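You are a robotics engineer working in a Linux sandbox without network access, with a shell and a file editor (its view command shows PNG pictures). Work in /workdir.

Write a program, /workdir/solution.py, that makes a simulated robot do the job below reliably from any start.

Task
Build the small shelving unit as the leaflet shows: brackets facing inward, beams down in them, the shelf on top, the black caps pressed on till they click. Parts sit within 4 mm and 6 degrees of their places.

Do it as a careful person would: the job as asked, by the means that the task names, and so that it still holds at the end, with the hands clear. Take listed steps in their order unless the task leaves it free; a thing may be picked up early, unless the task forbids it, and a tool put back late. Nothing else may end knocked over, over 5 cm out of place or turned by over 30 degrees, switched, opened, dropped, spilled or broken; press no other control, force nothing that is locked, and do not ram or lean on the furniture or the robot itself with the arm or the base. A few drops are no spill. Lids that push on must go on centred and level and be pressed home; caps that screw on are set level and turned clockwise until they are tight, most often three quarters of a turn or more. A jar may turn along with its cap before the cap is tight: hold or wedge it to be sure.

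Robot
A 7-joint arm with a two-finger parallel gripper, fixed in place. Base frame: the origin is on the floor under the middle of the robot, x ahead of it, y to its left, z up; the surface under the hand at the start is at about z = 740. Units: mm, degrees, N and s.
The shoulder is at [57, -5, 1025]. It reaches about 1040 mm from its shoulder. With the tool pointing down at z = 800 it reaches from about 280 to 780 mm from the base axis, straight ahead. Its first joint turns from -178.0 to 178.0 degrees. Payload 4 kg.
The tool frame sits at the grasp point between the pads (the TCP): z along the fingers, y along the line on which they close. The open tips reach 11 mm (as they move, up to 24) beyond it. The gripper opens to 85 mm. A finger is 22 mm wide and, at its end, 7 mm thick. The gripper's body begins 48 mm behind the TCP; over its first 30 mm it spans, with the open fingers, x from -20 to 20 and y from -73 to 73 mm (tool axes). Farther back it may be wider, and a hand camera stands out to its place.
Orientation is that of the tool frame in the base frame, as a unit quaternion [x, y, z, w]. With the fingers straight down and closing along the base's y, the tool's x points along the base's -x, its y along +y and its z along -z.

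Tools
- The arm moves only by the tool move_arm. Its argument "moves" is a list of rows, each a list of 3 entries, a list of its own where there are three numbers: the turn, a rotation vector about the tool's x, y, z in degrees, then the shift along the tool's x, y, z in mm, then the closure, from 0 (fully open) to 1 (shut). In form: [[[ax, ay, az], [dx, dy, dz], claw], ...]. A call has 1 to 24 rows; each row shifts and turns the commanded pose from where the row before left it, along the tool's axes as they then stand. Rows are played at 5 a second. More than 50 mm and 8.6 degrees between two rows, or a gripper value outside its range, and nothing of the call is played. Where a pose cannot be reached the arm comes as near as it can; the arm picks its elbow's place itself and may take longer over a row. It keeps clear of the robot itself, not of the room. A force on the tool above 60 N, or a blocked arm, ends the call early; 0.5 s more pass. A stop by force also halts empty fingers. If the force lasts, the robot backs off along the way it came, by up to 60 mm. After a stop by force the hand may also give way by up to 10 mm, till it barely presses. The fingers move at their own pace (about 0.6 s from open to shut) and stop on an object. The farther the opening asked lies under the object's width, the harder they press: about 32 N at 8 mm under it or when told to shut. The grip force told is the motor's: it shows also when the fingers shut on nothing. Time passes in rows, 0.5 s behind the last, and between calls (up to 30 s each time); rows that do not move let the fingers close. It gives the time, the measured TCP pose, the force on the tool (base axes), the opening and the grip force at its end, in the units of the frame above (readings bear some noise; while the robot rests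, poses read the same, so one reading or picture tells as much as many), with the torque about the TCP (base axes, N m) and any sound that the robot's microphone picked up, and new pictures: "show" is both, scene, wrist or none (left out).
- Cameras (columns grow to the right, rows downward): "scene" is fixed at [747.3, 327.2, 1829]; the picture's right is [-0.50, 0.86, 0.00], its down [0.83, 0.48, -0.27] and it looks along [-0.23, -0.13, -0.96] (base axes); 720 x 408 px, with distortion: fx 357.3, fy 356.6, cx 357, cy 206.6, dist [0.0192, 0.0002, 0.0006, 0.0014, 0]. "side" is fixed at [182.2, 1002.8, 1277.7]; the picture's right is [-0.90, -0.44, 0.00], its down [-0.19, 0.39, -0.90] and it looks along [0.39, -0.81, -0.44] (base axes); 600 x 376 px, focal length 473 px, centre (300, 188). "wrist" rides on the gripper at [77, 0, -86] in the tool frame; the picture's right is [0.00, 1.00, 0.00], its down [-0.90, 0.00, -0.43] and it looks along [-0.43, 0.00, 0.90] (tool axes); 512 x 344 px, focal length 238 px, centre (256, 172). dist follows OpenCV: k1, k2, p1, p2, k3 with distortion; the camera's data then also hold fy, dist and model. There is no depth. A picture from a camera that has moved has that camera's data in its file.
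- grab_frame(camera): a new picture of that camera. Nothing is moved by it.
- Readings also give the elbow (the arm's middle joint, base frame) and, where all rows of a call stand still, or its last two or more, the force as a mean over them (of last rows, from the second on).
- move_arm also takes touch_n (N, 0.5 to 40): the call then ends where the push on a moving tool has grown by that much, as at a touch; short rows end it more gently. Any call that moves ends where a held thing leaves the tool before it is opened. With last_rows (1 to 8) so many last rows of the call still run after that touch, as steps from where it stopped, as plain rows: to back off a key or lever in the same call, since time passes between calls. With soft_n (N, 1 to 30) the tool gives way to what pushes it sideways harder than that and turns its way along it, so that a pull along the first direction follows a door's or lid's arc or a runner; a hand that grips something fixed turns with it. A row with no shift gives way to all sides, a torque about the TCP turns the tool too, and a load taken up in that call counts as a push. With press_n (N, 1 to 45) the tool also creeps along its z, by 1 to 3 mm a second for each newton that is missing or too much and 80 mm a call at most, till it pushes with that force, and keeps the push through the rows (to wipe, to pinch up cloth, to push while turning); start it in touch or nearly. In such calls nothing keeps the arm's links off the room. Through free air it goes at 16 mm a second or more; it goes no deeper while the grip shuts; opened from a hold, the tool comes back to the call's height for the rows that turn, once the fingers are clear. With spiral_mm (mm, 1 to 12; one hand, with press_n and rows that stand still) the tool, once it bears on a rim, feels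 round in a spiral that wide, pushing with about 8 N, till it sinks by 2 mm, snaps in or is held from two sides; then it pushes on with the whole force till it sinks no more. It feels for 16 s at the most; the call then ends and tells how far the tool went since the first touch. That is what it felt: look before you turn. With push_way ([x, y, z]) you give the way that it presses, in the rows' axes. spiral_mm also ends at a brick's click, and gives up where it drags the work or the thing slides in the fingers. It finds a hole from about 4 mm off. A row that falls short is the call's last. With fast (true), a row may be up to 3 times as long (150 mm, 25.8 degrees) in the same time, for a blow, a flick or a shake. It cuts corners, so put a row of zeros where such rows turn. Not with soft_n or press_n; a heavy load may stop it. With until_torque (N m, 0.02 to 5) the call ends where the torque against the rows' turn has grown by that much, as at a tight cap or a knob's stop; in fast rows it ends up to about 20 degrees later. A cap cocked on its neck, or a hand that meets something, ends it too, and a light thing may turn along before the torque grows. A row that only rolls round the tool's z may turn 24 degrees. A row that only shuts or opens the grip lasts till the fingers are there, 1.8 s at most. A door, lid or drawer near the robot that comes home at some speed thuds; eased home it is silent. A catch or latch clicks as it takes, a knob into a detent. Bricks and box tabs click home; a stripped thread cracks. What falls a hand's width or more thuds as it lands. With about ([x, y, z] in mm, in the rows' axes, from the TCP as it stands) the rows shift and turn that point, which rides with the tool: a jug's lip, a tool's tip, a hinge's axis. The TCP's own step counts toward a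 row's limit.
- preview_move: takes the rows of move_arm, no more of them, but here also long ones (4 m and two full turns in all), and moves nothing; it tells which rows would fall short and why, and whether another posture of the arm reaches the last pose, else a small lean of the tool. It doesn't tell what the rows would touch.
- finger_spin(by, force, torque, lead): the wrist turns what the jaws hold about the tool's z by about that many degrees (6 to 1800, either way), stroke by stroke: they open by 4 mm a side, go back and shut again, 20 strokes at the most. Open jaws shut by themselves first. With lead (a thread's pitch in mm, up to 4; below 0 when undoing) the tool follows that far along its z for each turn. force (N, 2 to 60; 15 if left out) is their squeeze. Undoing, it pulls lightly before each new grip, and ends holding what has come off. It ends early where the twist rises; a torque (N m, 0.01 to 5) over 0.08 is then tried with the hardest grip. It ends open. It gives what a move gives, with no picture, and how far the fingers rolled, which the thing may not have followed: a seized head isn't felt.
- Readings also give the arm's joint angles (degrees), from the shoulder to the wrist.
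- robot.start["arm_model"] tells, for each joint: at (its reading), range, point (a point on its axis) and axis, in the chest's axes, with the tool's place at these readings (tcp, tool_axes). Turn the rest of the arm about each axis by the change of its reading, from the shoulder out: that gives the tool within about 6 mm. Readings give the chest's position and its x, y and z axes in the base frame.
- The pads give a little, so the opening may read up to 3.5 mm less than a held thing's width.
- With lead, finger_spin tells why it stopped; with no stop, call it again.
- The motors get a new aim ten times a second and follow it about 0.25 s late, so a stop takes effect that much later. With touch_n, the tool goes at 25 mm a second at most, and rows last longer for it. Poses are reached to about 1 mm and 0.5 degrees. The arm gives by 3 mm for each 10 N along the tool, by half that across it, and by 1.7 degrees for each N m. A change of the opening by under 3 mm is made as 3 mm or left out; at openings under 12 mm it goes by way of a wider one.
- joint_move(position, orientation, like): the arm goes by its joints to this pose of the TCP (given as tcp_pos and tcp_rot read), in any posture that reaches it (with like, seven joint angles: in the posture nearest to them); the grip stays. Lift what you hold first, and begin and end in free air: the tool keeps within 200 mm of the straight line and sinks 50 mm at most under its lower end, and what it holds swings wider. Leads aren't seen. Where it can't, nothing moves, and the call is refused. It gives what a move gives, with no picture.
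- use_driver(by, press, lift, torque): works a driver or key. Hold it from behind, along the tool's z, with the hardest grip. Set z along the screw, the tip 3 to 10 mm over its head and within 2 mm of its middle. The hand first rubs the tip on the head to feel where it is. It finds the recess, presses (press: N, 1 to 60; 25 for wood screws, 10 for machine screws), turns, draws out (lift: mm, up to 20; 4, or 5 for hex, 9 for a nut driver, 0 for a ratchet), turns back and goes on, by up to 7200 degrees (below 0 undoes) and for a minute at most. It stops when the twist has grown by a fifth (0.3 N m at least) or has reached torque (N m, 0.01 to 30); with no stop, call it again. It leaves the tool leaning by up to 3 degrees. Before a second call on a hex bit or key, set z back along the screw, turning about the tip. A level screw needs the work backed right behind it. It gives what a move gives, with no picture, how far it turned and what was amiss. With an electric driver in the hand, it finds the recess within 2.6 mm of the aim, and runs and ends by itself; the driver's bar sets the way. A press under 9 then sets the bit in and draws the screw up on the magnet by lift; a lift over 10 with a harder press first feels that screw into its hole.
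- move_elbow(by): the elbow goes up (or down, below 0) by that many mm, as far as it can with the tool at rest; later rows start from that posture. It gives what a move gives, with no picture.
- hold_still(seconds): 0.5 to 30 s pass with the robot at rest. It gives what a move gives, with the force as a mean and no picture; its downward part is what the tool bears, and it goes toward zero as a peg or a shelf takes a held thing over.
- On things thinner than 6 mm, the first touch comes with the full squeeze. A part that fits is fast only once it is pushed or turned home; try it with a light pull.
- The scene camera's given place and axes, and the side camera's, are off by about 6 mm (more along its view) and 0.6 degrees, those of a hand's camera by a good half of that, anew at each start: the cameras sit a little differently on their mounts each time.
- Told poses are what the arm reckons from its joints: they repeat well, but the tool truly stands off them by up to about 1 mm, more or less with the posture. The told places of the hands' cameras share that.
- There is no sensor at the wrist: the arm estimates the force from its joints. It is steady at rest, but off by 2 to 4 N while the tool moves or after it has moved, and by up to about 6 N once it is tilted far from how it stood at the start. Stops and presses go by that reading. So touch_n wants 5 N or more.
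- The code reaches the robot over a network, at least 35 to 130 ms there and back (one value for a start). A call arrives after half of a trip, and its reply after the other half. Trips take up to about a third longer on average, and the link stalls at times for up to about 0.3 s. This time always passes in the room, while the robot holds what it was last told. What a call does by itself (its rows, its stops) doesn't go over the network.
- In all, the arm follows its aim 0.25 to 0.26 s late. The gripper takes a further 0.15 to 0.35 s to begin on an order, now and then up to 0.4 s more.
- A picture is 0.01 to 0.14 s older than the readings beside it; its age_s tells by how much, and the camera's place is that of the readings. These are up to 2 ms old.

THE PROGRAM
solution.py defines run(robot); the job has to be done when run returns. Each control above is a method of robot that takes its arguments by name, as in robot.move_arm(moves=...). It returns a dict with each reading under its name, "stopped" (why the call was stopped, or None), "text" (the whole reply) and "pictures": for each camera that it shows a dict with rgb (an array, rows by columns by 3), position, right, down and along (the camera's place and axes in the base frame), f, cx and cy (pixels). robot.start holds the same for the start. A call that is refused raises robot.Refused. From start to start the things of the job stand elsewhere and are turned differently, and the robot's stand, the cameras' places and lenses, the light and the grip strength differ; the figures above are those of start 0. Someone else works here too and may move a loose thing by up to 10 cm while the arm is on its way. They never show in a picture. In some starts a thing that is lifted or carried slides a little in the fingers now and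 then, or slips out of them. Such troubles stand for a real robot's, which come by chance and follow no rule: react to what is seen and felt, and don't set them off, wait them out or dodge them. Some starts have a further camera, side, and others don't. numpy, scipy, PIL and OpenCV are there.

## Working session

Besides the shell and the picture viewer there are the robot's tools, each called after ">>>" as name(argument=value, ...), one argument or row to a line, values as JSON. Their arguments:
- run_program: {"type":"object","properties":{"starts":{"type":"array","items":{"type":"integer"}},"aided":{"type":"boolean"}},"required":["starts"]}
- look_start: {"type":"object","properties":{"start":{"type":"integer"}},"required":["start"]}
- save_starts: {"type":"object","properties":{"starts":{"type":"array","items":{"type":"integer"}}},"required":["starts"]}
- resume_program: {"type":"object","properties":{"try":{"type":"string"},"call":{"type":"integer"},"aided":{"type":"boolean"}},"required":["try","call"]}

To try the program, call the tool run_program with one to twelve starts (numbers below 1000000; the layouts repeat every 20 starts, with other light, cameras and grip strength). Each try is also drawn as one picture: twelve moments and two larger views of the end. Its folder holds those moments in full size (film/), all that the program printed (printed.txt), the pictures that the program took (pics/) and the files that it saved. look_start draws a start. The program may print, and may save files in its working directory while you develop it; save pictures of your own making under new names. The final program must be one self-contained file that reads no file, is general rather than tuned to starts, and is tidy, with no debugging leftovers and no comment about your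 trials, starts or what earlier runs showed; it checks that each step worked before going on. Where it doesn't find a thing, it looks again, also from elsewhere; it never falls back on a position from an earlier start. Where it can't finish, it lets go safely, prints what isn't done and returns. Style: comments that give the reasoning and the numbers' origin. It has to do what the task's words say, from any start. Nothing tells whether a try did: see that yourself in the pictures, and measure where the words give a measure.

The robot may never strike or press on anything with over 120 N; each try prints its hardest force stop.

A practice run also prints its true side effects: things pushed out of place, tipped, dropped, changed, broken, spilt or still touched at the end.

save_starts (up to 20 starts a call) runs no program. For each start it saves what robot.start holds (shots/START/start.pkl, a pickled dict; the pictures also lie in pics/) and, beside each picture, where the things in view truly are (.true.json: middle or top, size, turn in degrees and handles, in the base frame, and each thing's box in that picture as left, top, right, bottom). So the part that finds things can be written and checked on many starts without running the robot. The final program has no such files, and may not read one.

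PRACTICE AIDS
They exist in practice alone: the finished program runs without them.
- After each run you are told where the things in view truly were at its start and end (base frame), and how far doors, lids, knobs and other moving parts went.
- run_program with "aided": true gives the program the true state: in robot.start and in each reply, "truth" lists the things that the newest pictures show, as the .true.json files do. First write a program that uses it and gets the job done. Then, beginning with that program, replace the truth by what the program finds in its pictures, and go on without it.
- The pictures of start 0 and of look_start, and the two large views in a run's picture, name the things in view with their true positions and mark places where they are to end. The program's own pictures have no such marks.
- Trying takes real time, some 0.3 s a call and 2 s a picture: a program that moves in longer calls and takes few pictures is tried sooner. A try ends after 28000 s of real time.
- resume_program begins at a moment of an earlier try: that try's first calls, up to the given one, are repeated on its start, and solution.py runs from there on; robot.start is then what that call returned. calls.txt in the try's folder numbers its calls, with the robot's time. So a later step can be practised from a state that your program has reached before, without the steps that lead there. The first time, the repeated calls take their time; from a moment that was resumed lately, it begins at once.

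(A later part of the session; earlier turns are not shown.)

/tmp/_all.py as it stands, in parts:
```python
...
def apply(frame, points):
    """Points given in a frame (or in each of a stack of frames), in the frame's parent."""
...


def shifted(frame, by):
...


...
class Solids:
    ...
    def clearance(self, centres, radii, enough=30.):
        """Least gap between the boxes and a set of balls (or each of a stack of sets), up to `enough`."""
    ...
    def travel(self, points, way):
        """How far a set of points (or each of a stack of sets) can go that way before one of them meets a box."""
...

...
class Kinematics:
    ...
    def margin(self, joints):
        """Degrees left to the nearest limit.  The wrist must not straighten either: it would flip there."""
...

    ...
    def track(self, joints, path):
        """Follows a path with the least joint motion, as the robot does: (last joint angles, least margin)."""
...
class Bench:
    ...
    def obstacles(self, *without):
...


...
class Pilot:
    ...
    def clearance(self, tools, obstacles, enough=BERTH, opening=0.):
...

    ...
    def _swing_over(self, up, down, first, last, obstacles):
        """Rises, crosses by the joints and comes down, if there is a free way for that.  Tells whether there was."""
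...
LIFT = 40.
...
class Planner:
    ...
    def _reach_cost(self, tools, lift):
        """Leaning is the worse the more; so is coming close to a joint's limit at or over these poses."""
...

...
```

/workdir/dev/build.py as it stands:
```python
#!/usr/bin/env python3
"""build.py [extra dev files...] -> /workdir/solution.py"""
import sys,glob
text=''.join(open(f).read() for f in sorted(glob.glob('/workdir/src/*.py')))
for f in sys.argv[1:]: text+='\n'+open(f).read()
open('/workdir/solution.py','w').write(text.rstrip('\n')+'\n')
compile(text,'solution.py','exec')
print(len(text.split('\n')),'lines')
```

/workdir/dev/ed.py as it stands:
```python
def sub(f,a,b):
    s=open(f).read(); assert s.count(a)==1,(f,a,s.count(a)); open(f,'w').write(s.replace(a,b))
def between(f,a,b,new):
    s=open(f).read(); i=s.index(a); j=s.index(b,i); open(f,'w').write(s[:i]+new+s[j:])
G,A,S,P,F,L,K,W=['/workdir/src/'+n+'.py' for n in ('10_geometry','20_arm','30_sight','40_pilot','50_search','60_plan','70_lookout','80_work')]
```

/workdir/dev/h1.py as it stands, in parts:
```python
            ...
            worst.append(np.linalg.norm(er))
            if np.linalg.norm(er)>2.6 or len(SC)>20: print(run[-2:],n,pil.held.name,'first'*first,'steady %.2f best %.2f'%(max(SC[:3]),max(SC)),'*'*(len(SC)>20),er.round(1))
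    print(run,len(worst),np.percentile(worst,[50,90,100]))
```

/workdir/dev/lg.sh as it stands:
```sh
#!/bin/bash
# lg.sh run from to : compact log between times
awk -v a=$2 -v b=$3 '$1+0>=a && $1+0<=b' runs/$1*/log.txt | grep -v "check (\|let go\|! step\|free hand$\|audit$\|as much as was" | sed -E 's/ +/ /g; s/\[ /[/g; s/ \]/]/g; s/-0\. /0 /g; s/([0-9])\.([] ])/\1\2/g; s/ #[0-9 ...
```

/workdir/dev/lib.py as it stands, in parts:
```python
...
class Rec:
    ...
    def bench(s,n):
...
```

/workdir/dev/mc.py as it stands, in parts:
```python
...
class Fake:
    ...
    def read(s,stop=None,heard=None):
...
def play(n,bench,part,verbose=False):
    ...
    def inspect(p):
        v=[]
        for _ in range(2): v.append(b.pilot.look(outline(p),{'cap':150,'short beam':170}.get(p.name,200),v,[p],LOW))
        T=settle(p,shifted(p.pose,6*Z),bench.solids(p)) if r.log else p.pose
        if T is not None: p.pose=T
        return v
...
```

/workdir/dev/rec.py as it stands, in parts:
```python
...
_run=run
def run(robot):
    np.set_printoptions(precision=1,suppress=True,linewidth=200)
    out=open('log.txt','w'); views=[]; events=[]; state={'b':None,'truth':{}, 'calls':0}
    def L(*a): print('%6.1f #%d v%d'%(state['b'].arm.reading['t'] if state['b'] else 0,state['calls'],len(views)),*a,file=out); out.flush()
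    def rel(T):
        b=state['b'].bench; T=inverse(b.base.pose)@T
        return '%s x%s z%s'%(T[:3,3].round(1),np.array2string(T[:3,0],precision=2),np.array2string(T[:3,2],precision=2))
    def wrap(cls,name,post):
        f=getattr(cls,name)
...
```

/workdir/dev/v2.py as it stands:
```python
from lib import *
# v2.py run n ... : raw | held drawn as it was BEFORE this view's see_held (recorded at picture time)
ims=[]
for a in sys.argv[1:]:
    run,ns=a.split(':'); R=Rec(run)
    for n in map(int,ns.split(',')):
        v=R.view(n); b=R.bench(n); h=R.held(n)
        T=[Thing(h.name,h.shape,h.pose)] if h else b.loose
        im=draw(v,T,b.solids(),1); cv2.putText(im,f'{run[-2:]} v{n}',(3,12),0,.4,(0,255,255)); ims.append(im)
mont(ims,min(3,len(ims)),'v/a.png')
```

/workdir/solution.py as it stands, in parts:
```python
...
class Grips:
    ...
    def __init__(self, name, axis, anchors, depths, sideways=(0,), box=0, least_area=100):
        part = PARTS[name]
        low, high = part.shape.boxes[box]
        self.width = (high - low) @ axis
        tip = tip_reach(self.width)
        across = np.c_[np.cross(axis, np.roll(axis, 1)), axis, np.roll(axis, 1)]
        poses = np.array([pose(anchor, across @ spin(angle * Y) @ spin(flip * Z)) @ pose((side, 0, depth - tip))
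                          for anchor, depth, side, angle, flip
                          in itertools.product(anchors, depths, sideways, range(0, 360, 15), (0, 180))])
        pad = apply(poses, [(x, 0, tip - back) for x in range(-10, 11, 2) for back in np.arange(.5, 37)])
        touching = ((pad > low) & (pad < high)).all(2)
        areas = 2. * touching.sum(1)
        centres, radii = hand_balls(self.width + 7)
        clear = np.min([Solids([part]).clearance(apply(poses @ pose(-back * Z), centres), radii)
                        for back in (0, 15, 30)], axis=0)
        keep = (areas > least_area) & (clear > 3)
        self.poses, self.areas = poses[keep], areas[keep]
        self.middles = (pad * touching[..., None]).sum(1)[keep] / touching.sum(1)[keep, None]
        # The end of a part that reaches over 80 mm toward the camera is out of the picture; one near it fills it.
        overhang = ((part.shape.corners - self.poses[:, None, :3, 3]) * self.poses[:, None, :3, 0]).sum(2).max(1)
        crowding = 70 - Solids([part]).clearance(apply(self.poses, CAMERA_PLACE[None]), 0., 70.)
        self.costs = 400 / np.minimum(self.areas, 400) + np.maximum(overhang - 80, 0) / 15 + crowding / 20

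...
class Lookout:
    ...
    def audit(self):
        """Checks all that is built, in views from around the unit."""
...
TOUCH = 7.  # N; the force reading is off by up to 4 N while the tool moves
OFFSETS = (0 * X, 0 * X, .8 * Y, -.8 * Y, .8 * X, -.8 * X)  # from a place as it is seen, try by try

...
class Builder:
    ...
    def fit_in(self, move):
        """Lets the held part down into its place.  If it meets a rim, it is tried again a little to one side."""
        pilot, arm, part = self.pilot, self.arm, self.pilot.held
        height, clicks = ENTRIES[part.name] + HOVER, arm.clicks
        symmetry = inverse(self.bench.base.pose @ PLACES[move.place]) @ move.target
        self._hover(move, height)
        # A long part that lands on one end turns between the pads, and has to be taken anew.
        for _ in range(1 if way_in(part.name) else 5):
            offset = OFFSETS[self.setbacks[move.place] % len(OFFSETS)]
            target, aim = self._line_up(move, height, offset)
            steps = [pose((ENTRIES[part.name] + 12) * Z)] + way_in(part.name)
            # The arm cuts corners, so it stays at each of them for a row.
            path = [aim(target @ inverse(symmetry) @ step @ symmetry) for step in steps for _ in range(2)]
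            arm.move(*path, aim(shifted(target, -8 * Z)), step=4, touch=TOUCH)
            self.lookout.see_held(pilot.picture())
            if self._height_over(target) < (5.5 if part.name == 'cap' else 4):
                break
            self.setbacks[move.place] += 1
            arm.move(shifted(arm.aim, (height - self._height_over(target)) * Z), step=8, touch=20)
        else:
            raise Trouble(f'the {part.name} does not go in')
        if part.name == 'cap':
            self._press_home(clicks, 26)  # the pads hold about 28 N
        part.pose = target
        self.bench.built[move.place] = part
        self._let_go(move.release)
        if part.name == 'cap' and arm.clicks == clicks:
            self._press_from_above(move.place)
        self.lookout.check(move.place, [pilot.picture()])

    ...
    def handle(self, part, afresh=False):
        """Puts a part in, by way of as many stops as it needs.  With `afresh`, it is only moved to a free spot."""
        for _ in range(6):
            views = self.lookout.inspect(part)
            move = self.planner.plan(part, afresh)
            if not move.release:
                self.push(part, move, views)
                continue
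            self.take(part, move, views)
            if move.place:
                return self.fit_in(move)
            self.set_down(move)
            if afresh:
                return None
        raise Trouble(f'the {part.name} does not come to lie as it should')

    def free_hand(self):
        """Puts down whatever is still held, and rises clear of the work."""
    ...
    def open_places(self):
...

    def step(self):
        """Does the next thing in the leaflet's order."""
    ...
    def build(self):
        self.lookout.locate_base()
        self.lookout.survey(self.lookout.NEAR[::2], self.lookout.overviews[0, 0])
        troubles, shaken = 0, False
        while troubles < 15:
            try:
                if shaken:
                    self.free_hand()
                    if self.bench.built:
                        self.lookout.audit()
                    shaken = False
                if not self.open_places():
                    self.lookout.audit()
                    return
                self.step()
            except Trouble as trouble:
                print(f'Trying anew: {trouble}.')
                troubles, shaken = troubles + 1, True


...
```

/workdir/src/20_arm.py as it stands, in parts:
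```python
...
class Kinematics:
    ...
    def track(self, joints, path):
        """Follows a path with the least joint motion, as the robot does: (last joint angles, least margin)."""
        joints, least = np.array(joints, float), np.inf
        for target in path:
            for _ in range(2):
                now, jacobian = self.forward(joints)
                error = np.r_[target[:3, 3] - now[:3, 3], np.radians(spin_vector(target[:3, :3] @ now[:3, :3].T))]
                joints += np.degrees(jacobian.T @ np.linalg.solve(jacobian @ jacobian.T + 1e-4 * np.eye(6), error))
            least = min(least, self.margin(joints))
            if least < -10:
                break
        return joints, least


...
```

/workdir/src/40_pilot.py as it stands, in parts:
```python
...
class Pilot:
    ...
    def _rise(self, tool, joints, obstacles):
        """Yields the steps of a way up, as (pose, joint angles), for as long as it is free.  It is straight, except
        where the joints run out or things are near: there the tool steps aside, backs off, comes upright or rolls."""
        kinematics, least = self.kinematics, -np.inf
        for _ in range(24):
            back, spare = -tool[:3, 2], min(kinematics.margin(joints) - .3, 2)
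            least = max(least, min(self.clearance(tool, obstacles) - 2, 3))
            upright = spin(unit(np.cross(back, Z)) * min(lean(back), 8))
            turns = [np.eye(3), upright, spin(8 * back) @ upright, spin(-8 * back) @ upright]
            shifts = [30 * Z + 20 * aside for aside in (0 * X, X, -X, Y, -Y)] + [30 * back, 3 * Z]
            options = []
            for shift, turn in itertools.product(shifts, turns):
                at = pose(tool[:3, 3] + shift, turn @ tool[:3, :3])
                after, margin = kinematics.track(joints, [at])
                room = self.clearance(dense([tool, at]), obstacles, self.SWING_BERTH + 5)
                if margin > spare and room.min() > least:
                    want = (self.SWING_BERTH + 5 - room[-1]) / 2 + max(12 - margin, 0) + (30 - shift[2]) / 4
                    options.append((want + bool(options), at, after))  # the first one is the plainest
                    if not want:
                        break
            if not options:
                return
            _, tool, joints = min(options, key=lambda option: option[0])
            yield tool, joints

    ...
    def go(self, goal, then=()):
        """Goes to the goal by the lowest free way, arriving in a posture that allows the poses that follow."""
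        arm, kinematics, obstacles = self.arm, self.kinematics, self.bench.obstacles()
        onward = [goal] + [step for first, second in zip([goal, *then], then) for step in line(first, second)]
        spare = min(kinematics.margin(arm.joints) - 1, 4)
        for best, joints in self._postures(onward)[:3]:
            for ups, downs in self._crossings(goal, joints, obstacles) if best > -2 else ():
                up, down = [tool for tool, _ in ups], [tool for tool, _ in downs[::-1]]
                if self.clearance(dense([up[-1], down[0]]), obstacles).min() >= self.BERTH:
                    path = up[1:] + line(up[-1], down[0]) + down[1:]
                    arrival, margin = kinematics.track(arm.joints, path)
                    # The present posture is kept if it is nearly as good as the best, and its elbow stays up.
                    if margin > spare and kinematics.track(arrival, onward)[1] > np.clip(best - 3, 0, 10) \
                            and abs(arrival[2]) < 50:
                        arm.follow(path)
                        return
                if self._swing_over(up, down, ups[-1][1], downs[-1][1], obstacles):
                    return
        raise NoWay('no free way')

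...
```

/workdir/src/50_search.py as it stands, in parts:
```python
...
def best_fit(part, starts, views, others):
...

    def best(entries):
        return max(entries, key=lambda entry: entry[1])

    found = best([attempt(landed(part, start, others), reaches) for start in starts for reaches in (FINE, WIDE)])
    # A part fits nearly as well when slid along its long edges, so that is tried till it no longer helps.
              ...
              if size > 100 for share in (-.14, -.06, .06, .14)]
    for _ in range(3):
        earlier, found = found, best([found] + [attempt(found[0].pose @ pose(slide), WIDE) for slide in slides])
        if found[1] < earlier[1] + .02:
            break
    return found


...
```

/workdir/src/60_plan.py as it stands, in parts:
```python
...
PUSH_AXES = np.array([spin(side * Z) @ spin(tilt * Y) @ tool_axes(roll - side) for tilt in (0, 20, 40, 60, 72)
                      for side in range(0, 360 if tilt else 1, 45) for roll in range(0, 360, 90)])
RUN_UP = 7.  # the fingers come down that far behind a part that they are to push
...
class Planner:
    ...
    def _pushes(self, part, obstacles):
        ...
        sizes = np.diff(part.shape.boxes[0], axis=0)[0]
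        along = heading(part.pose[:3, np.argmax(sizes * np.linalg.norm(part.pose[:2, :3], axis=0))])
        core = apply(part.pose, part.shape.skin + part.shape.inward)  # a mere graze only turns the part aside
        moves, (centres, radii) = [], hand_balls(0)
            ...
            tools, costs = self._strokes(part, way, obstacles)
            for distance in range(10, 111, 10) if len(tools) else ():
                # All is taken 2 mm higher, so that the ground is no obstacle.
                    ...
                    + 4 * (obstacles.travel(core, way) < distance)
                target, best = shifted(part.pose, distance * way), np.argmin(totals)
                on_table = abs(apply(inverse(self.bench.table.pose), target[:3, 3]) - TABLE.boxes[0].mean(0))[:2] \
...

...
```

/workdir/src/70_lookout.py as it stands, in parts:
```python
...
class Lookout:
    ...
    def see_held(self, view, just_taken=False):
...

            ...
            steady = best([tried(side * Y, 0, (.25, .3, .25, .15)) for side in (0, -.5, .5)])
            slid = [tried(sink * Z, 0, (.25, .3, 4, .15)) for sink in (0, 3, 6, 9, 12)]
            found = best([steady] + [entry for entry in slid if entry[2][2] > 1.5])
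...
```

View /workdir/start0/pics/000_side.png

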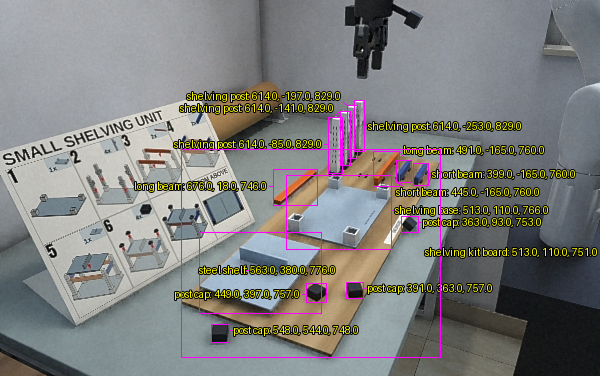

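```bash
cd /workdir/dev; cat > e7.py <<'EOF'
from ed import *
sub(A,'''            for _ in range(2):
                now, jacobian''','''            for _ in range(3):
                now, jacobian''')
sub(A,'''            least = min(least, self.margin(joints))
''','''            # If the last of three corrections was still over a mm or half a degree, the pose is out of reach.
            least = min(least, self.margin(joints) if (abs(error) < [1, 1, 1, .01, .01, .01]).all() else -20)
''')
sub(P,"max(12 - margin, 0) + (30","max(20 - margin, 0) / 2 + (30")
sub(P,'''                if self._swing_over(up, down, ups[-1][1], downs[-1][1], obstacles):
                    return
''','''                if kinematics.track(downs[-1][1], down + onward)[1] > min(best, 4) - 2 \\
                        and self._swing_over(up, down, ups[-1][1], downs[-1][1], obstacles):
                    return
''')
sub(L,"for side in range(0, 360 if tilt else 1, 45) for roll","for side in range(0, 360 if tilt else 1, 30) for roll")
between(L,"            for distance in range(10, 111, 10) if","                target, best = shifted(part.pose","""            for distance in range(10, int(min(obstacles.travel(core, way), 110)) + 1, 10) if len(tools) else ():
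                ends = shifted(tools, distance * way + 2 * Z)  # that much higher, the ground is no obstacle
                costs = np.where(obstacles.clearance(apply(ends, centres), radii, 5.) > 2, costs, np.inf)
                totals = costs + self._reach_cost(ends, LIFT) / 2 + distance / 50
""")
sub(L,"  # a mere graze only turns the part aside","  # what merely grazes the part does not stop it")
EOF
python3 e7.py; export OMP_NUM_THREADS=1 OPENBLAS_NUM_THREADS=1; for s in 47 51 27 24 53; do python3 mc.py "[$s]" | grep -v "^bad"; done;  (timeout 450 python3 mc.py 'range(60,125)' > /tmp/mc0.txt 2>&1 & timeout 450 python3 mc.py 'range(125,190)' > /tmp/mc1.txt 2>&1; wait); cat /tmp/mc0.txt /tmp/mc1.txt | grep -v "^ok" | cut -c1-200;  cat /tmp/mc0.txt /tmp/mc1.txt | grep "^ok" | grep '!\|HIT' | cut -c1-200
```

```text
move/21>75 c11.6 [  0.    18.23 -30.12] [-137.37  -94.1     9.35] > [-115. -450.   71.] [0. 0. 1.]
in/0>0 c1.3 [ 0.    0.   75.87] [-115. -450.   71.] > [-62. 110.  88.] [0. 0. 1.]
ok  47 post built1 x563 [-137  -94    9] yaw-153 up[ 0.   1.  -0.1] | move/21>75 in/0>0 3s
move/30>59 c9.0 [-8.74 21.23  0.  ] [108.14 -63.94   6.  ] > [-115.  -450.    91.5] [1. 0. 0.]
move/30>59 c6.0 [24.24  0.   14.  ] [-115.  -450.    91.5] > [-115. -450.    2.] [0. 0. 1.]
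in/0>0 c2.4 [-0.    0.   15.99] [-115. -450.    2.] > [ 62.   0. 123.] [0. 0. 1.]
ok  51 long beam built4 x613 [108 -64   6] yaw100 up[0. 1. 0.] | move/30>59 in/0>0 7s
move/22>0 c2.3 [ 0.   18.87 -0.  ] [ 142.54 -160.79   13.73] > [-115. -450.    0.] [0. 1. 0.]
move/44>45 c5.5 [ 0.   16.88  1.88] [-115. -450.    0.] > [-115. -450.   71.] [0. 0. 1.]
in/0>0 c1.0 [ 0.    0.   75.87] [-115. -450.   71.] > [ 62. 110.  88.] [0. 0. 1.]
ok  27 post built0 x563 [ 143 -161   14] yaw11 up[-0.4  0.9 -0.1] | move/22>0 move/44>45 in/0>0 4s
in/56>29 c5.9 [ 7.    0.   24.24] [   5.1  -169.19   20.09] > [ 62.   0. 123.] [0. 0. 1.]
ok  24 long beam built4 x563 [   5 -169   20] yaw83 up[-0.  -0.8  0.6] | in/56>29 4s
no grip on the cap can be reached ['handle:1870', 'plan:88', 'plan:1415'] [33. 54. 26. 42. -9. 95. 57.] [623.75 193.08 957.31]
BAD 53 cap built9 x513 [91 67 16] yaw63 up[0.9 0.4 0. ] | !no grip on the cap can 10s
BAD 64 short beam built6 x563 [ 0 14 14] yaw31 up[ 0. -1.  0.] | push19/59>59 push19/71>71 !no grip on the short b 39s
bad 1 of 65
BAD 169 cap built11 x463 [142  64  12] yaw-107 up[0.  1.  0.1] | push20/40>40 !no grip on the cap can 20s
BAD 175 cap built9 x563 [ 91 120  12] yaw113 up[ 0. -1.  0.] | push20/40>40 !no grip on the cap can 22s
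BAD 186 post built0 x413 [166  68   5] yaw74 up[ 0.2  1.  -0. ] | !no grip on the post ca 9s
bad 3 of 65
```

```bash
cd /workdir/dev; cat > e8.py <<'EOF'
from ed import *
sub(K,"for sink in (0, 3, 6, 9, 12)]","for sink in range(0, 37, 3)]")
EOF
export OMP_NUM_THREADS=1; python3 e8.py; sed -i 's/len(SC)>20/len(SC)>30/g' h1.py; (python3 h1.py 019_start30 019_start20 019_start17 015_start30 > /tmp/h0.txt & python3 h1.py 019_start31 019_start27 017_start32 017_start23 015_start32 > /tmp/h1.txt; wait); cat /tmp/h0.txt /tmp/h1.txt
```

```text
019_start30 56 [1.4  1.76 2.45]
20 70 post  steady 0.24 best 0.62 * [-1.4 -0.4 -1. ]
20 105 long beam first steady 0.88 best 0.88  [-1.1 31.   0.2]
20 106 long beam  steady 0.76 best 0.77  [-0.3 30.4  0.3]
20 288 cap  steady 0.44 best 0.82  [ 0.5 -0.3 -4.3]
20 289 cap  steady 0.87 best 0.87  [ 0.1  0.3 -3.9]
019_start20 96 [ 1.09  1.83 31.  ]
019_start17 26 [0.87 1.02 1.23]
30 57 long beam  steady 0.90 best 0.92  [ 0.9 -1.4 -2.9]
30 58 long beam  steady 0.91 best 0.93  [ 0.1 -0.7 -3.6]
30 59 long beam  steady 0.93 best 0.93  [-0.  -0.4 -3.3]
015_start30 33 [1.41 1.91 3.65]
31 30 post  steady 0.44 best 0.53 * [ 0.7 -0.   1.4]
31 54 long beam  steady 0.65 best 0.78  [ 0.2  1.8 -8.8]
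31 55 long beam  steady 0.83 best 0.83  [-0.4 -0.8 -8.5]
31 56 long beam  steady 0.75 best 0.89  [-0.1  0.2 -8.3]
31 127 cap  steady 0.87 best 0.87  [1.3 1.3 1.8]
31 176 cap first steady 0.05 best 0.05  [3.6 2.5 1.2]
31 177 cap  steady 0.03 best 0.88 * [0.3 0.5 0.6]
019_start31 75 [1.56 2.4  8.99]
27 61 long beam  steady 0.70 best 0.88  [ 1.   1.4 -8.7]
27 62 long beam  steady 0.69 best 0.93  [ 0.8  1.4 -9. ]
27 63 long beam  steady 0.65 best 0.92  [ 0.9  1.2 -8.3]
27 64 long beam  steady 0.64 best 0.87  [ 0.4  1.3 -8.4]
27 95 cap first steady 0.25 best 0.25  [ 2.3 -1.6  0.5]
27 96 cap  steady 0.14 best 0.89 * [ 0.7 -0.5  2.9]
27 97 cap  steady 0.73 best 0.73  [-1.6 -1.5  1.9]
019_start27 68 [1.53 2.51 9.15]
32 64 long beam  steady 0.95 best 0.96  [-1.4 -1.9 -1.2]
32 119 cap  steady 0.89 best 0.89  [-2.8 -0.8 -0.9]
32 120 cap  steady 0.89 best 0.89  [-3.6 -0.4 -0.4]
017_start32 64 [1.59 2.3  3.69]
23 60 long beam  steady 0.94 best 0.97  [ 0.4 -2.4 -1.1]
23 61 long beam  steady 0.89 best 0.89  [-0.3 -2.4 -1.4]
23 77 short beam first steady 0.29 best 0.31  [ -0.8 -23.1   0.9]
23 78 short beam  steady 0.32 best 0.54 * [ -1.7 -23.1   0.4]
23 79 short beam  steady 0.06 best 0.51 * [  1.8  -5.2 -21.4]
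23 80 short beam  steady 0.52 best 0.52  [  0.6   4.2 -21.8]
23 114 short beam  steady 0.26 best 0.74 * [ -4.5   1.4 -14.3]
23 115 short beam  steady 0.29 best 0.67 * [ 7.3 -0.1  1.1]
23 116 short beam  steady 0.39 best 0.54 * [7.1 0.3 1.3]
017_start23 68 [ 1.35  4.13 23.21]
32 118 short beam  steady 0.65 best 0.82  [-1.7  0.4 -2. ]
32 153 cap  steady 0.39 best 0.84  [-2.6  0.4  1.3]
32 169 cap first steady 0.80 best 0.80  [-2.1 -1.4  0.7]
32 171 cap  steady 0.81 best 0.81  [-2.5 -0.2  0.7]
015_start32 87 [1.46 2.28 2.93]
```

```bash
cd /workdir; dev/lg.sh 019_start27 0 2000 150 | grep -E " v(59|6[0-6]) "; dev/lg.sh 019_start31 0 2000 150 | grep -E " v(5[2-8]|17[4-8]) "; python3 dev/v2.py 019_start27:60,61,95 019_start31:53,54,176
```

```text
 453.3 v59 inspect long beam 0.78 [-65.6 -385.3 11] x[0.99 0.16 0] z[0 0 1] | err [0.2 0.5 1] tilt 0 yaw 10.0
 453.3 v59 plan ('long beam', 1) lean 0>0 c2.7 open+22/22 grip [0 0 16] 
 460.2 v60 confirm [-0.5 0 0 0 0 0] last view [91 149] | err [-0.2 0.4 1] tilt 0 yaw 10.0
 466.4 v61 held 0.91 moved [0 0.2 -0.1 0 0.1 -0] w 11.9 | err [1.4 0.5 1.2] tilt 0 yaw 10.0
 469.8 v62 held 0.70/0.88 moved [0 -0.5 9.8 0 0 -0.1] w 11.9 | err [1 1.4 -8.7] tilt 0 yaw 10.0
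 478.3 v63 held 0.69/0.93 moved [0 0.7 0 0 0 0.3] w 11.9 | err [0.8 1.4 -9] tilt 0 yaw 90.0
 478.3 v63 seat [0.67 0.56] [0.1 -0.2 0 -0.1] part [0.5 -0.9 76]
 480.4 v64 held 0.64/0.92 moved [0 0.1 0 0 0 -0.1] w 11.9 | err [0.9 1.2 -8.3] tilt 0 yaw 90.0
 480.4 v64 seat [0.72 0.59] [0.1 -0.5 0 0.1] part [0.4 -0.7 75.8]
 489.1 v65 held 0.63/0.87 moved [0 0 0 0 0 -0] w 11.9 | err [0.4 1.3 -8.4] tilt 0 yaw 90.0
 489.1 v65 height -7.3
 494.0 v66 == short beam 
 314.8 v52 inspect long beam 0.71 [25 -275.1 11] x[0 -1 0] z[0 0 1] | err [0.8 1 1.1] tilt 0 yaw -90.0
 314.8 v52 plan ('long beam', 0) lean 0>0 c4.1 open+8/22 grip [0 0 20] 
 320.6 v53 confirm [-0.1 0 0 0 0 -0] last view [72 151] | err [0.7 1.1 1.1] tilt 0 yaw -90.0
 326.7 v54 held 0.69 moved [0 0.1 0 0 0 0] w 11.8 | err [0.6 2.1 1] tilt 0 yaw -90.0
 330.2 v55 held 0.65/0.77 moved [0 -0.2 9.6 0 0 -0.2] w 11.8 | err [0.2 1.8 -8.8] tilt 0 yaw -90.0
 348.1 v56 held 0.83 moved [0 0.5 0 0 0 0.3] w 11.8 | err [-0.4 -0.8 -8.5] tilt 0 yaw 90.0
 348.1 v56 seat [0.75 0.74] [-0.5 0.1 0 -0] part [-0.5 -0.6 76.4]
 357.0 v57 held 0.75/0.89 moved [0 0.1 0 0 0 -0.1] w 11.8 | err [-0.1 0.2 -8.4] tilt 0 yaw 90.0
 357.0 v57 height -7.7
 362.0 v58 == long beam 
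1356.0 v175 hollow side 1 (up 1.0): 0.035
1356.0 v175 hollow side 1 (up 1.0): 0.079
1356.0 v175 inspect cap 0.74 [-44.2 -450.2 -1] x[0.5 -0.86 0] z[0 0 1] | err [1 0.7 1.1] tilt 0 yaw 120.0
1356.0 v175 plan ('cap', 3) lean 0>0 c2.3 open+22/22 grip [0 0 18] 
1359.6 v176 confirm [0 -0.1 0 0 0 -0.1] last view [64 75] | err [0.9 0.7 1.1] tilt 0 yaw 120.0
1366.2 v177 held 0.05 moved [0 0 0 0 0 -0] w 24.8 | err [3.6 2.5 1.2] tilt 0 yaw 120.0
1369.7 v178 held 0.03/0.87* moved [-4.2 0 0.5 0 3.1 -0] w 24.8 | err [0.3 0.5 0.6] tilt 0 yaw 120.0
```

View /workdir/v/a.png

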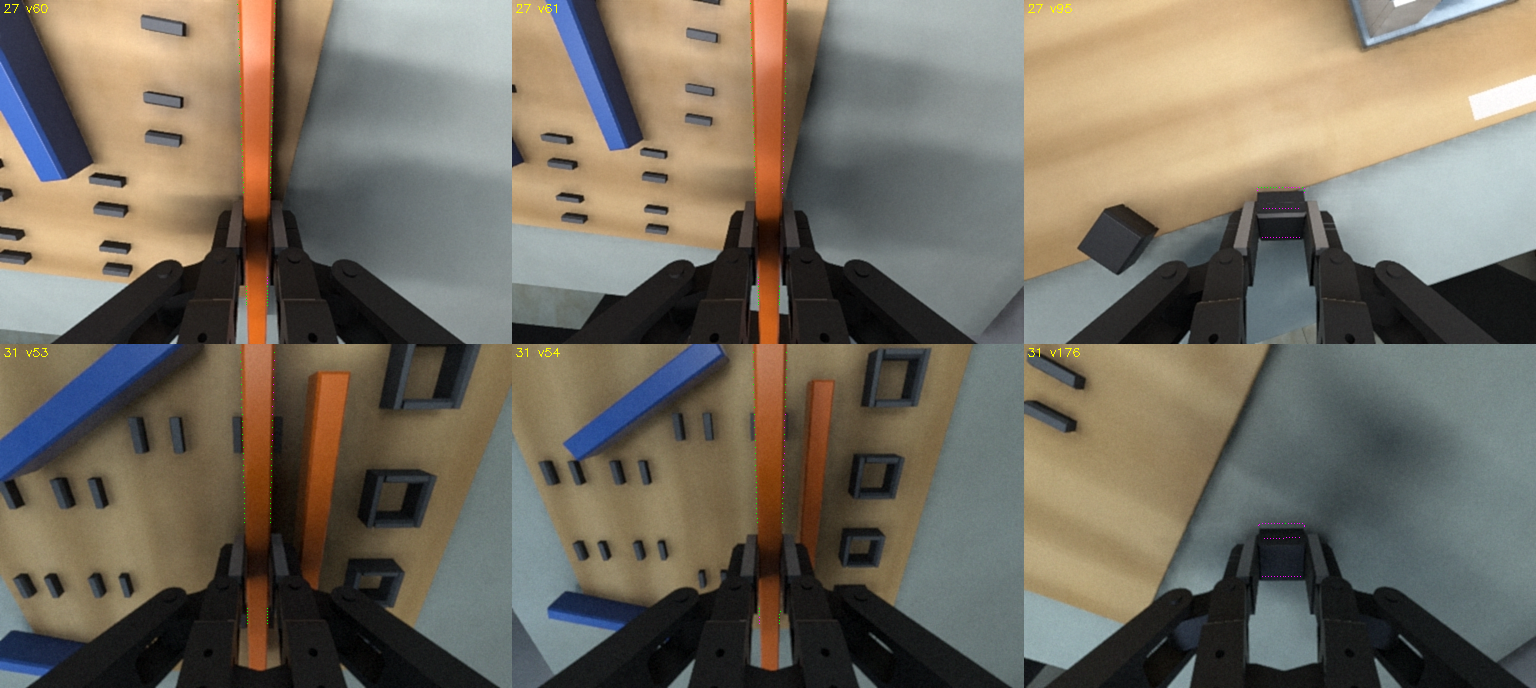

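```bash
cd /workdir/dev; cat > e9.py <<'EOF'
from ed import *
sub(L,"np.maximum(overhang - 80, 0) / 15","np.clip(overhang - 80, 0, 30) / 8")
sub(W,"aim(shifted(target, -8 * Z)), step=4","aim(shifted(target, -14 * Z)), step=4")
sub(W,"        for _ in range(6):\n            views = self.lookout.inspect","        for _ in range(8):\n            views = self.lookout.inspect")
between(W,"        troubles, shaken = 0, False","def run(robot):",'''        troubles, shaken = collections.Counter(), False
        while troubles[len(self.bench.built)] < PATIENCE:
            try:
                if shaken:
                    self.free_hand()
                    if self.bench.built:
                        self.lookout.audit()
                    shaken = False
                if not self.open_places():
                    self.lookout.audit()
                    return
                self.step()
            except Trouble as trouble:
                print(f'Trying anew: {trouble}.')
                troubles[len(self.bench.built)] += 1
                shaken = True


''')
sub(W,"OFFSETS = (0 * X","PATIENCE = 12  # troubles over any one part\nOFFSETS = (0 * X")
EOF
python3 e9.py; cd ..; python3 dev/build.py dev/rec.py; python3 -c "import ast;ast.parse(open('solution.py').read())" && echo ok
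```

```text
2051 lines
ok
```

>>> run_program(
  starts=[17,29,30,20,44,45,46,48],
  aided=true,
)

```text
start 17: the program ran to its end; ended at 1321 s after 755 calls; force stops 0; side effects: none; picture: runs/020_start17/film.png
truly, at the start (base frame, mm): shelving post middle [664.0, -136.0, 829.0], turned -90.0 degrees; shelving post middle [664.0, -192.0, 829.0], turned -90.0 degrees; shelving post middle [664.0, -248.0, 829.0], turned -90.0 degrees; shelving post middle [664.0, -304.0, 829.0], turned -90.0 degrees; long beam middle [588.0, -215.0, 760.0], turned -90.0 degrees; long beam middle [541.0, -215.0, 760.0], turned -90.0 degrees; short beam middle [495.0, -215.0, 760.0], turned -90.0 degrees; short beam middle [470.0, -327.0, 760.0], turned -1.0 degrees; steel shelf middle [613.0, 330.0, 776.0], turned -90.0 degrees; post cap middle [513.0, 439.0, 757.0], turned 28.0 degrees; post cap middle [448.0, 421.0, 757.0], turned 65.0 degrees; post cap middle [437.0, 314.0, 757.0], turned 39.0 degrees; post cap middle [692.0, 81.0, 757.0], turned -12.0 degrees; shelving base middle [563.0, 60.0, 766.0], turned -90.0 degrees; shelving kit board middle [563.0, 60.0, 751.0], turned -90.0 degrees
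truly, at the end (base frame, mm): shelving post middle [619.0, 165.0, 837.0], turned -180.0 degrees; shelving post middle [507.0, 165.0, 837.0], turned -90.0 degrees; shelving post middle [620.0, -45.0, 837.0], turned 90.0 degrees; shelving post middle [507.0, -45.0, 837.0], turned 0.0 degrees; long beam middle [502.0, 59.0, 872.0], turned -90.0 degrees; long beam middle [625.0, 59.0, 872.0], turned -90.0 degrees; short beam middle [563.0, 170.0, 872.0], turned 0.0 degrees; short beam middle [563.0, -50.0, 872.0], turned 0.0 degrees; steel shelf middle [564.0, 60.0, 896.0], turned -90.0 degrees; post cap middle [625.0, -50.0, 917.0], turned 180.0 degrees; post cap middle [501.0, 170.0, 917.0], turned -180.0 degrees; post cap middle [625.0, 170.0, 917.0], turned -91.0 degrees; post cap middle [501.0, -50.0, 917.0], turned -90.0 degrees; shelving base middle [563.0, 60.0, 766.0], turned -90.0 degrees; shelving kit board middle [563.0, 60.0, 751.0], turned -90.0 degrees
Trying anew: the held thing left the tool.
Trying anew: stopped in row 10: the held thing left the tool.
Trying anew: stopped in row 12: the held thing left the tool.
The unit is built.

start 29: the program ran to its end; ended at 1393 s after 764 calls; force stops 0; side effects: none; picture: runs/020_start29/film.png
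truly, at the start (base frame, mm): shelving post middle [564.0, -85.0, 829.0], turned -90.0 degrees; shelving post middle [564.0, -141.0, 829.0], turned -90.0 degrees; shelving post middle [564.0, -197.0, 829.0], turned -90.0 degrees; shelving post middle [564.0, -253.0, 829.0], turned -90.0 degrees; long beam middle [488.0, -165.0, 760.0], turned -90.0 degrees; long beam middle [309.0, -85.0, 746.0], turned 91.0 degrees; short beam middle [588.0, 3.0, 760.0], turned -105.0 degrees; short beam middle [326.0, -252.0, 760.0], turned 127.0 degrees; steel shelf middle [513.0, 380.0, 776.0], turned -90.0 degrees; post cap middle [476.0, 545.0, 748.0], turned 4.0 degrees; post cap middle [346.0, 356.0, 757.0], turned 135.0 degrees; post cap middle [387.0, 300.0, 757.0], turned 13.0 degrees; post cap middle [578.0, 239.0, 757.0], turned -96.0 degrees; shelving base middle [463.0, 110.0, 766.0], turned -90.0 degrees; shelving kit board middle [463.0, 110.0, 751.0], turned -90.0 degrees
truly, at the end (base frame, mm): shelving post middle [519.0, 215.0, 837.0], turned 180.0 degrees; shelving post middle [407.0, 215.0, 837.0], turned -90.0 degrees; shelving post middle [520.0, 6.0, 837.0], turned 90.0 degrees; shelving post middle [407.0, 6.0, 837.0], turned 0.0 degrees; long beam middle [401.0, 109.0, 872.0], turned -90.0 degrees; long beam middle [525.0, 110.0, 872.0], turned -90.0 degrees; short beam middle [463.0, 220.0, 872.0], turned 0.0 degrees; short beam middle [463.0, 0.0, 872.0], turned 180.0 degrees; steel shelf middle [464.0, 110.0, 896.0], turned -90.0 degrees; post cap middle [401.0, 0.0, 917.0], turned 1.0 degrees; post cap middle [525.0, 0.0, 917.0], turned -180.0 degrees; post cap middle [401.0, 220.0, 917.0], turned 1.0 degrees; post cap middle [525.0, 220.0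, 917.0], turned -90.0 degrees; shelving base middle [463.0, 110.0, 766.0], turned -90.0 degrees; shelving kit board middle [463.0, 110.0, 751.0], turned -90.0 degrees
Trying anew: stopped in row 4: the held thing left the tool.
Trying anew: stopped in row 5: the held thing left the tool.
Trying anew: the cap is not where it was.
The unit is built.

start 30: the program ran to its end; ended at 1208 s after 700 calls; force stops 0; side effects: none; picture: runs/020_start30/film.png
truly, at the start (base frame, mm): shelving post middle [664.0, -135.0, 829.0], turned -90.0 degrees; shelving post middle [664.0, -191.0, 829.0], turned -90.0 degrees; shelving post middle [664.0, -247.0, 829.0], turned -90.0 degrees; shelving post middle [664.0, -303.0, 829.0], turned -90.0 degrees; long beam middle [627.0, -269.0, 760.0], turned -91.0 degrees; long beam middle [714.0, -328.0, 746.0], turned -90.0 degrees; short beam middle [428.0, -129.0, 760.0], turned -170.0 degrees; short beam middle [417.0, -77.0, 759.0], turned 178.0 degrees; steel shelf middle [613.0, 330.0, 776.0], turned -90.0 degrees; post cap middle [571.0, 472.0, 753.0], turned -162.0 degrees; post cap middle [452.0, 397.0, 757.0], turned -72.0 degrees; post cap middle [387.0, 160.0, 748.0], turned 97.0 degrees; post cap middle [495.0, 255.0, 757.0], turned -43.0 degrees; shelving base middle [563.0, 60.0, 766.0], turned -90.0 degrees; shelving kit board middle [563.0, 60.0, 751.0], turned -90.0 degrees
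truly, at the end (base frame, mm): shelving post middle [620.0, 165.0, 837.0], turned -180.0 degrees; shelving post middle [507.0, 165.0, 837.0], turned -90.0 degrees; shelving post middle [619.0, -44.0, 837.0], turned 90.0 degrees; shelving post middle [506.0, -44.0, 837.0], turned 0.0 degrees; long beam middle [625.0, 60.0, 872.0], turned -90.0 degrees; short beam middle [563.0, -49.0, 872.0], turned -180.0 degrees; short beam middle [563.0, 170.0, 872.0], turned 180.0 degrees; steel shelf middle [563.0, 60.0, 896.0], turned 90.0 degrees; post cap middle [501.0, -50.0, 917.0], turned 90.0 degrees; post cap middle [625.0, -50.0, 917.0], turned -90.0 degrees; post cap middle [625.0, 170.0, 917.0], turned -90.0 degrees; post cap middle [501.0, 170.0, 917.0], turned 90.0 degrees; shelving base middle [563.0, 60.0, 766.0], turned -90.0 degrees; shelving kit board middle [563.0, 60.0, 751.0], turned -90.0 degrees
The unit is built.

start 20: the program ran to its end; ended at 2939 s after 1694 calls; force stops 0; side effects: none; picture: runs/020_start20/film.png
truly, at the start (base frame, mm): shelving post middle [614.0, -85.0, 829.0], turned -90.0 degrees; shelving post middle [614.0, -141.0, 829.0], turned -90.0 degrees; shelving post middle [614.0, -197.0, 829.0], turned -90.0 degrees; shelving post middle [614.0, -253.0, 829.0], turned -90.0 degrees; long beam middle [676.0, 18.0, 746.0], turned -91.0 degrees; long beam middle [491.0, -165.0, 760.0], turned -90.0 degrees; short beam middle [445.0, -165.0, 760.0], turned -90.0 degrees; short beam middle [399.0, -165.0, 760.0], turned -90.0 degrees; steel shelf middle [563.0, 380.0, 776.0], turned -90.0 degrees; post cap middle [548.0, 544.0, 748.0], turned -152.0 degrees; post cap middle [449.0, 397.0, 757.0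], turned 165.0 degrees; post cap middle [363.0, 93.0, 753.0], turned -97.0 degrees; post cap middle [391.0, 363.0, 757.0], turned 32.0 degrees; shelving base middle [513.0, 110.0, 766.0], turned -90.0 degrees; shelving kit board middle [513.0, 110.0, 751.0], turned -90.0 degrees
truly, at the end (base frame, mm): shelving post middle [569.0, 214.0, 837.0], turned 180.0 degrees; shelving post middle [457.0, 215.0, 837.0], turned -90.0 degrees; shelving post middle [405.0, 378.0, 829.0], turned -60.0 degrees; shelving post middle [456.0, 6.0, 837.0], turned 0.0 degrees; long beam middle [576.0, 106.0, 781.0], turned 91.0 degrees; long beam middle [451.0, 110.0, 872.0], turned -90.0 degrees; short beam middle [513.0, 220.0, 872.0], turned 0.0 degrees; short beam middle [526.0, 1.0, 783.0], turned -22.0 degrees; steel shelf middle [514.0, 110.0, 895.0], turned 90.0 degrees; post cap middle [398.0, 380.0, 909.0], turned 120.0 degrees; post cap middle [422.0, -338.0, 748.0], turned -60.0 degrees; post cap middle [575.0, 220.0, 917.0], turned 180.0 degrees; post cap middle [451.0, 220.0, 917.0], turned 90.0 degrees; shelving base middle [513.0, 110.0, 766.0], turned -90.0 degrees; shelving kit board middle [513.0, 110.0, 751.0], turned -90.0 degrees; shelving leaflet middle [818.0, 402.0, 873.0], turned -102.0 degrees
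Trying anew: the fingers did not get hold of the cap.
Trying anew: the held thing left the tool.
Trying anew: the cap is not where it was.
Trying anew: the cap does not go in.
Trying anew: the cap is not where it was.
Trying anew: the cap is not where it was.
Trying anew: the post is not in its place.
Trying anew: the fingers did not get hold of the post.
Trying anew: the post has moved.
Trying anew: the fingers did not get hold of the post.
Trying anew: no grip on the post can be reached.
Trying anew: the fingers did not get hold of the post.
Trying anew: no grip on the post can be reached.
Trying anew: no grip on the post can be reached.
Trying anew: the fingers did not get hold of the post.
Trying anew: the short beam is not where it was.
Trying anew: the fingers did not get hold of the post.
Trying anew: the fingers did not get hold of the post.
Trying anew: the fingers did not get hold of the post.
Trying anew: the fingers did not get hold of the post.
Trying anew: the fingers did not get hold of the post.
Trying anew: the fingers did not get hold of the post.
Trying anew: the fingers did not get hold of the post.
Trying anew: the fingers did not get hold of the post.
Trying anew: the fingers did not get hold of the post.
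Trying anew: the post has moved.
Trying anew: the fingers did not get hold of the post.
Not done: 1 x post, 1 x short beam, 2 x cap

start 44: the program ran to its end; ended at 1373 s after 774 calls; force stops 0; side effects: none; picture: runs/020_start44/film.png
truly, at the start (base frame, mm): shelving post middle [664.0, -85.0, 829.0], turned -90.0 degrees; shelving post middle [664.0, -141.0, 829.0], turned -90.0 degrees; shelving post middle [664.0, -197.0, 829.0], turned -90.0 degrees; shelving post middle [664.0, -253.0, 829.0], turned -90.0 degrees; long beam middle [588.0, -165.0, 760.0], turned -90.0 degrees; long beam middle [477.0, -231.0, 760.0], turned -152.0 degrees; short beam middle [481.0, -76.0, 760.0], turned 70.0 degrees; short beam middle [405.0, -29.0, 746.0], turned -89.0 degrees; steel shelf middle [613.0, 380.0, 776.0], turned -90.0 degrees; post cap middle [447.0, 523.0, 753.0], turned -169.0 degrees; post cap middle [444.0, 402.0, 757.0], turned -22.0 degrees; post cap middle [478.0, 354.0, 757.0], turned -98.0 degrees; post cap middle [699.0, 149.0, 757.0], turned -95.0 degrees; shelving base middle [563.0, 110.0, 766.0], turned -90.0 degrees; shelving kit board middle [563.0, 110.0, 751.0], turned -90.0 degrees
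truly, at the end (base frame, mm): shelving post middle [620.0, 215.0, 837.0], turned 180.0 degrees; shelving post middle [507.0, 215.0, 837.0], turned -90.0 degrees; shelving post middle [619.0, 6.0, 837.0], turned 90.0 degrees; shelving post middle [507.0, 6.0, 837.0], turned 0.0 degrees; long beam middle [625.0, 110.0, 872.0], turned -90.0 degrees; long beam middle [501.0, 111.0, 872.0], turned 90.0 degrees; short beam middle [563.0, 220.0, 872.0], turned 0.0 degrees; short beam middle [563.0, 0.0, 872.0], turned 180.0 degrees; steel shelf middle [563.0, 111.0, 896.0], turned 89.0 degrees; post cap middle [501.0, 220.0, 917.0], turned 0.0 degrees; post cap middle [625.0, 220.0, 917.0], turned -90.0 degrees; post cap middle [625.0, 0.0, 917.0], turned 180.0 degrees; post cap middle [501.0, 0.0, 917.0], turned 0.0 degrees; shelving base middle [563.0, 110.0, 766.0], turned -90.0 degrees; shelving kit board middle [563.0, 110.0, 751.0], turned -90.0 degrees
Trying anew: the cap has moved.
Trying anew: the cap is not where it was.
The unit is built.

start 45: the program ran to its end; ended at 1142 s after 693 calls; force stops 0; side effects: none; picture: runs/020_start45/film.png
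truly, at the start (base frame, mm): shelving post middle [664.0, -185.0, 829.0], turned -90.0 degrees; shelving post middle [664.0, -241.0, 829.0], turned -90.0 degrees; shelving post middle [664.0, -297.0, 829.0], turned -90.0 degrees; shelving post middle [664.0, -353.0, 829.0], turned -90.0 degrees; long beam middle [588.0, -265.0, 760.0], turned -90.0 degrees; long beam middle [541.0, -265.0, 760.0], turned -90.0 degrees; short beam middle [495.0, -265.0, 760.0], turned -90.0 degrees; short beam middle [687.0, -138.0, 760.0], turned 178.0 degrees; steel shelf middle [613.0, 280.0, 776.0], turned -90.0 degrees; post cap middle [448.0, 396.0, 757.0], turned 42.0 degrees; post cap middle [545.0, 422.0, 753.0], turned 124.0 degrees; post cap middle [467.0, 190.0, 757.0], turned 0.0 degrees; post cap middle [682.0, -17.0, 757.0], turned 16.0 degrees; shelving base middle [563.0, 10.0, 766.0], turned -90.0 degrees; shelving kit board middle [563.0, 10.0, 751.0], turned -90.0 degrees
truly, at the end (base frame, mm): shelving post middle [620.0, 115.0, 837.0], turned 180.0 degrees; shelving post middle [507.0, 115.0, 837.0], turned -90.0 degrees; shelving post middle [620.0, -94.0, 837.0], turned 90.0 degrees; shelving post middle [507.0, -94.0, 837.0], turned 0.0 degrees; long beam middle [501.0, 10.0, 872.0], turned -90.0 degrees; long beam middle [625.0, 10.0, 872.0], turned -90.0 degrees; short beam middle [563.0, -99.0, 872.0], turned 0.0 degrees; short beam middle [563.0, 120.0, 872.0], turned 0.0 degrees; steel shelf middle [564.0, 10.0, 896.0], turned 90.0 degrees; post cap middle [501.0, 120.0, 917.0], turned -90.0 degrees; post cap middle [625.0, -100.0, 917.0], turned 0.0 degrees; post cap middle [625.0, 120.0, 917.0], turned 90.0 degrees; post cap middle [501.0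, -100.0, 917.0], turned 180.0 degrees; shelving base middle [563.0, 10.0, 766.0], turned -90.0 degrees; shelving kit board middle [563.0, 10.0, 751.0], turned -90.0 degrees
Trying anew: the held thing left the tool.
Trying anew: stopped in row 5: the held thing left the tool.
The unit is built.

start 46: the program ran to its end; ended at 1186 s after 684 calls; force stops 0; side effects: none; picture: runs/020_start46/film.png
truly, at the start (base frame, mm): shelving post middle [514.0, -235.0, 829.0], turned -90.0 degrees; shelving post middle [514.0, -291.0, 829.0], turned -90.0 degrees; shelving post middle [514.0, -347.0, 829.0], turned -90.0 degrees; shelving post middle [514.0, -403.0, 829.0], turned -90.0 degrees; long beam middle [438.0, -315.0, 760.0], turned -90.0 degrees; long beam middle [391.0, -315.0, 760.0], turned -90.0 degrees; short beam middle [345.0, -315.0, 760.0], turned -90.0 degrees; short beam middle [264.0, -185.0, 758.0], turned -54.0 degrees; steel shelf middle [463.0, 230.0, 776.0], turned -90.0 degrees; post cap middle [395.0, 393.0, 748.0], turned -21.0 degrees; post cap middle [343.0, 359.0, 757.0], turned -81.0 degrees; post cap middle [268.0, 83.0, 756.0], turned 52.0 degrees; post cap middle [282.0, -97.0, 757.0], turned -4.0 degrees; shelving base middle [413.0, -40.0, 766.0], turned -90.0 degrees; shelving kit board middle [413.0, -40.0, 751.0], turned -90.0 degrees
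truly, at the end (base frame, mm): shelving post middle [469.0, 65.0, 837.0], turned 180.0 degrees; shelving post middle [356.0, 65.0, 837.0], turned -90.0 degrees; shelving post middle [470.0, -144.0, 837.0], turned 89.0 degrees; shelving post middle [357.0, -145.0, 837.0], turned 0.0 degrees; long beam middle [351.0, -40.0, 872.0], turned -90.0 degrees; long beam middle [475.0, -40.0, 872.0], turned -90.0 degrees; short beam middle [413.0, -149.0, 872.0], turned 1.0 degrees; short beam middle [413.0, 70.0, 872.0], turned 0.0 degrees; steel shelf middle [413.0, -40.0, 896.0], turned 90.0 degrees; post cap middle [475.0, -149.0, 917.0], turned 179.0 degrees; post cap middle [351.0, 70.0, 917.0], turned 180.0 degrees; post cap middle [475.0, 70.0, 917.0], turned -90.0 degrees; post cap middle [351.0, -150.0, 917.0], turned -180.0 degrees; shelving base middle [413.0, -40.0, 766.0], turned -90.0 degrees; shelving kit board middle [413.0, -40.0, 751.0], turned -90.0 degrees
Trying anew: stopped in row 5: the held thing left the tool.
Trying anew: stopped in row 8: the held thing left the tool.
The unit is built.

start 48: the program ran to its end; ended at 907 s after 573 calls; force stops 0; side effects: none; picture: runs/020_start48/film.png
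truly, at the start (base frame, mm): shelving post middle [714.0, -135.0, 829.0], turned -90.0 degrees; shelving post middle [714.0, -191.0, 829.0], turned -90.0 degrees; shelving post middle [714.0, -247.0, 829.0], turned -90.0 degrees; shelving post middle [714.0, -303.0, 829.0], turned -90.0 degrees; long beam middle [638.0, -215.0, 760.0], turned -90.0 degrees; long beam middle [591.0, -215.0, 760.0], turned -90.0 degrees; short beam middle [545.0, -215.0, 760.0], turned -90.0 degrees; short beam middle [470.0, -202.0, 760.0], turned -14.0 degrees; steel shelf middle [663.0, 330.0, 776.0], turned -90.0 degrees; post cap middle [586.0, 470.0, 754.0], turned -119.0 degrees; post cap middle [514.0, 371.0, 757.0], turned -58.0 degrees; post cap middle [465.0, 279.0, 754.0], turned 51.0 degrees; post cap middle [502.0, 217.0, 757.0], turned -178.0 degrees; shelving base middle [613.0, 60.0, 766.0], turned -90.0 degrees; shelving kit board middle [613.0, 60.0, 751.0], turned -90.0 degrees
truly, at the end (base frame, mm): shelving post middle [669.0, 165.0, 837.0], turned -180.0 degrees; shelving post middle [557.0, 165.0, 837.0], turned -90.0 degrees; shelving post middle [669.0, -44.0, 837.0], turned 90.0 degrees; shelving post middle [557.0, -44.0, 837.0], turned 0.0 degrees; long beam middle [551.0, 60.0, 872.0], turned -90.0 degrees; long beam middle [675.0, 60.0, 872.0], turned -90.0 degrees; short beam middle [613.0, 170.0, 872.0], turned -180.0 degrees; short beam middle [613.0, -50.0, 872.0], turned 0.0 degrees; steel shelf middle [614.0, 61.0, 896.0], turned 90.0 degrees; post cap middle [551.0, -50.0, 917.0], turned 90.0 degrees; post cap middle [675.0, -49.0, 917.0], turned 90.0 degrees; post cap middle [551.0, 170.0, 917.0], turned 0.0 degrees; post cap middle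 [675.0, 170.0, 917.0], turned -90.0 degrees; shelving base middle [613.0, 60.0, 766.0], turned -90.0 degrees; shelving kit board middle [613.0, 60.0, 751.0], turned -90.0 degrees
truly, parts that move: gift box right side turns from 90 (shut) to 0 (open) degrees: 0 at the start, 0 to 0 on the way, 0 at the end; gift box right lid wing turns from 90 (shut) to 0 (open) degrees: 0 at the start, 0 to 0 on the way, 0 at the end; gift box lid turns from 90 (shut) to 0 (open) degrees: 0 at the start, 0 to 0 on the way, 0 at the end; gift box right front ear turns from 90 (shut) to 0 (open) degrees: -0 at the start, -0 to -0 on the way, -0 at the end; gift box right back ear turns from 90 (shut) to 0 (open) degrees: 0 at the start, 0 to 0 on the way, 0 at the end
The unit is built.
```

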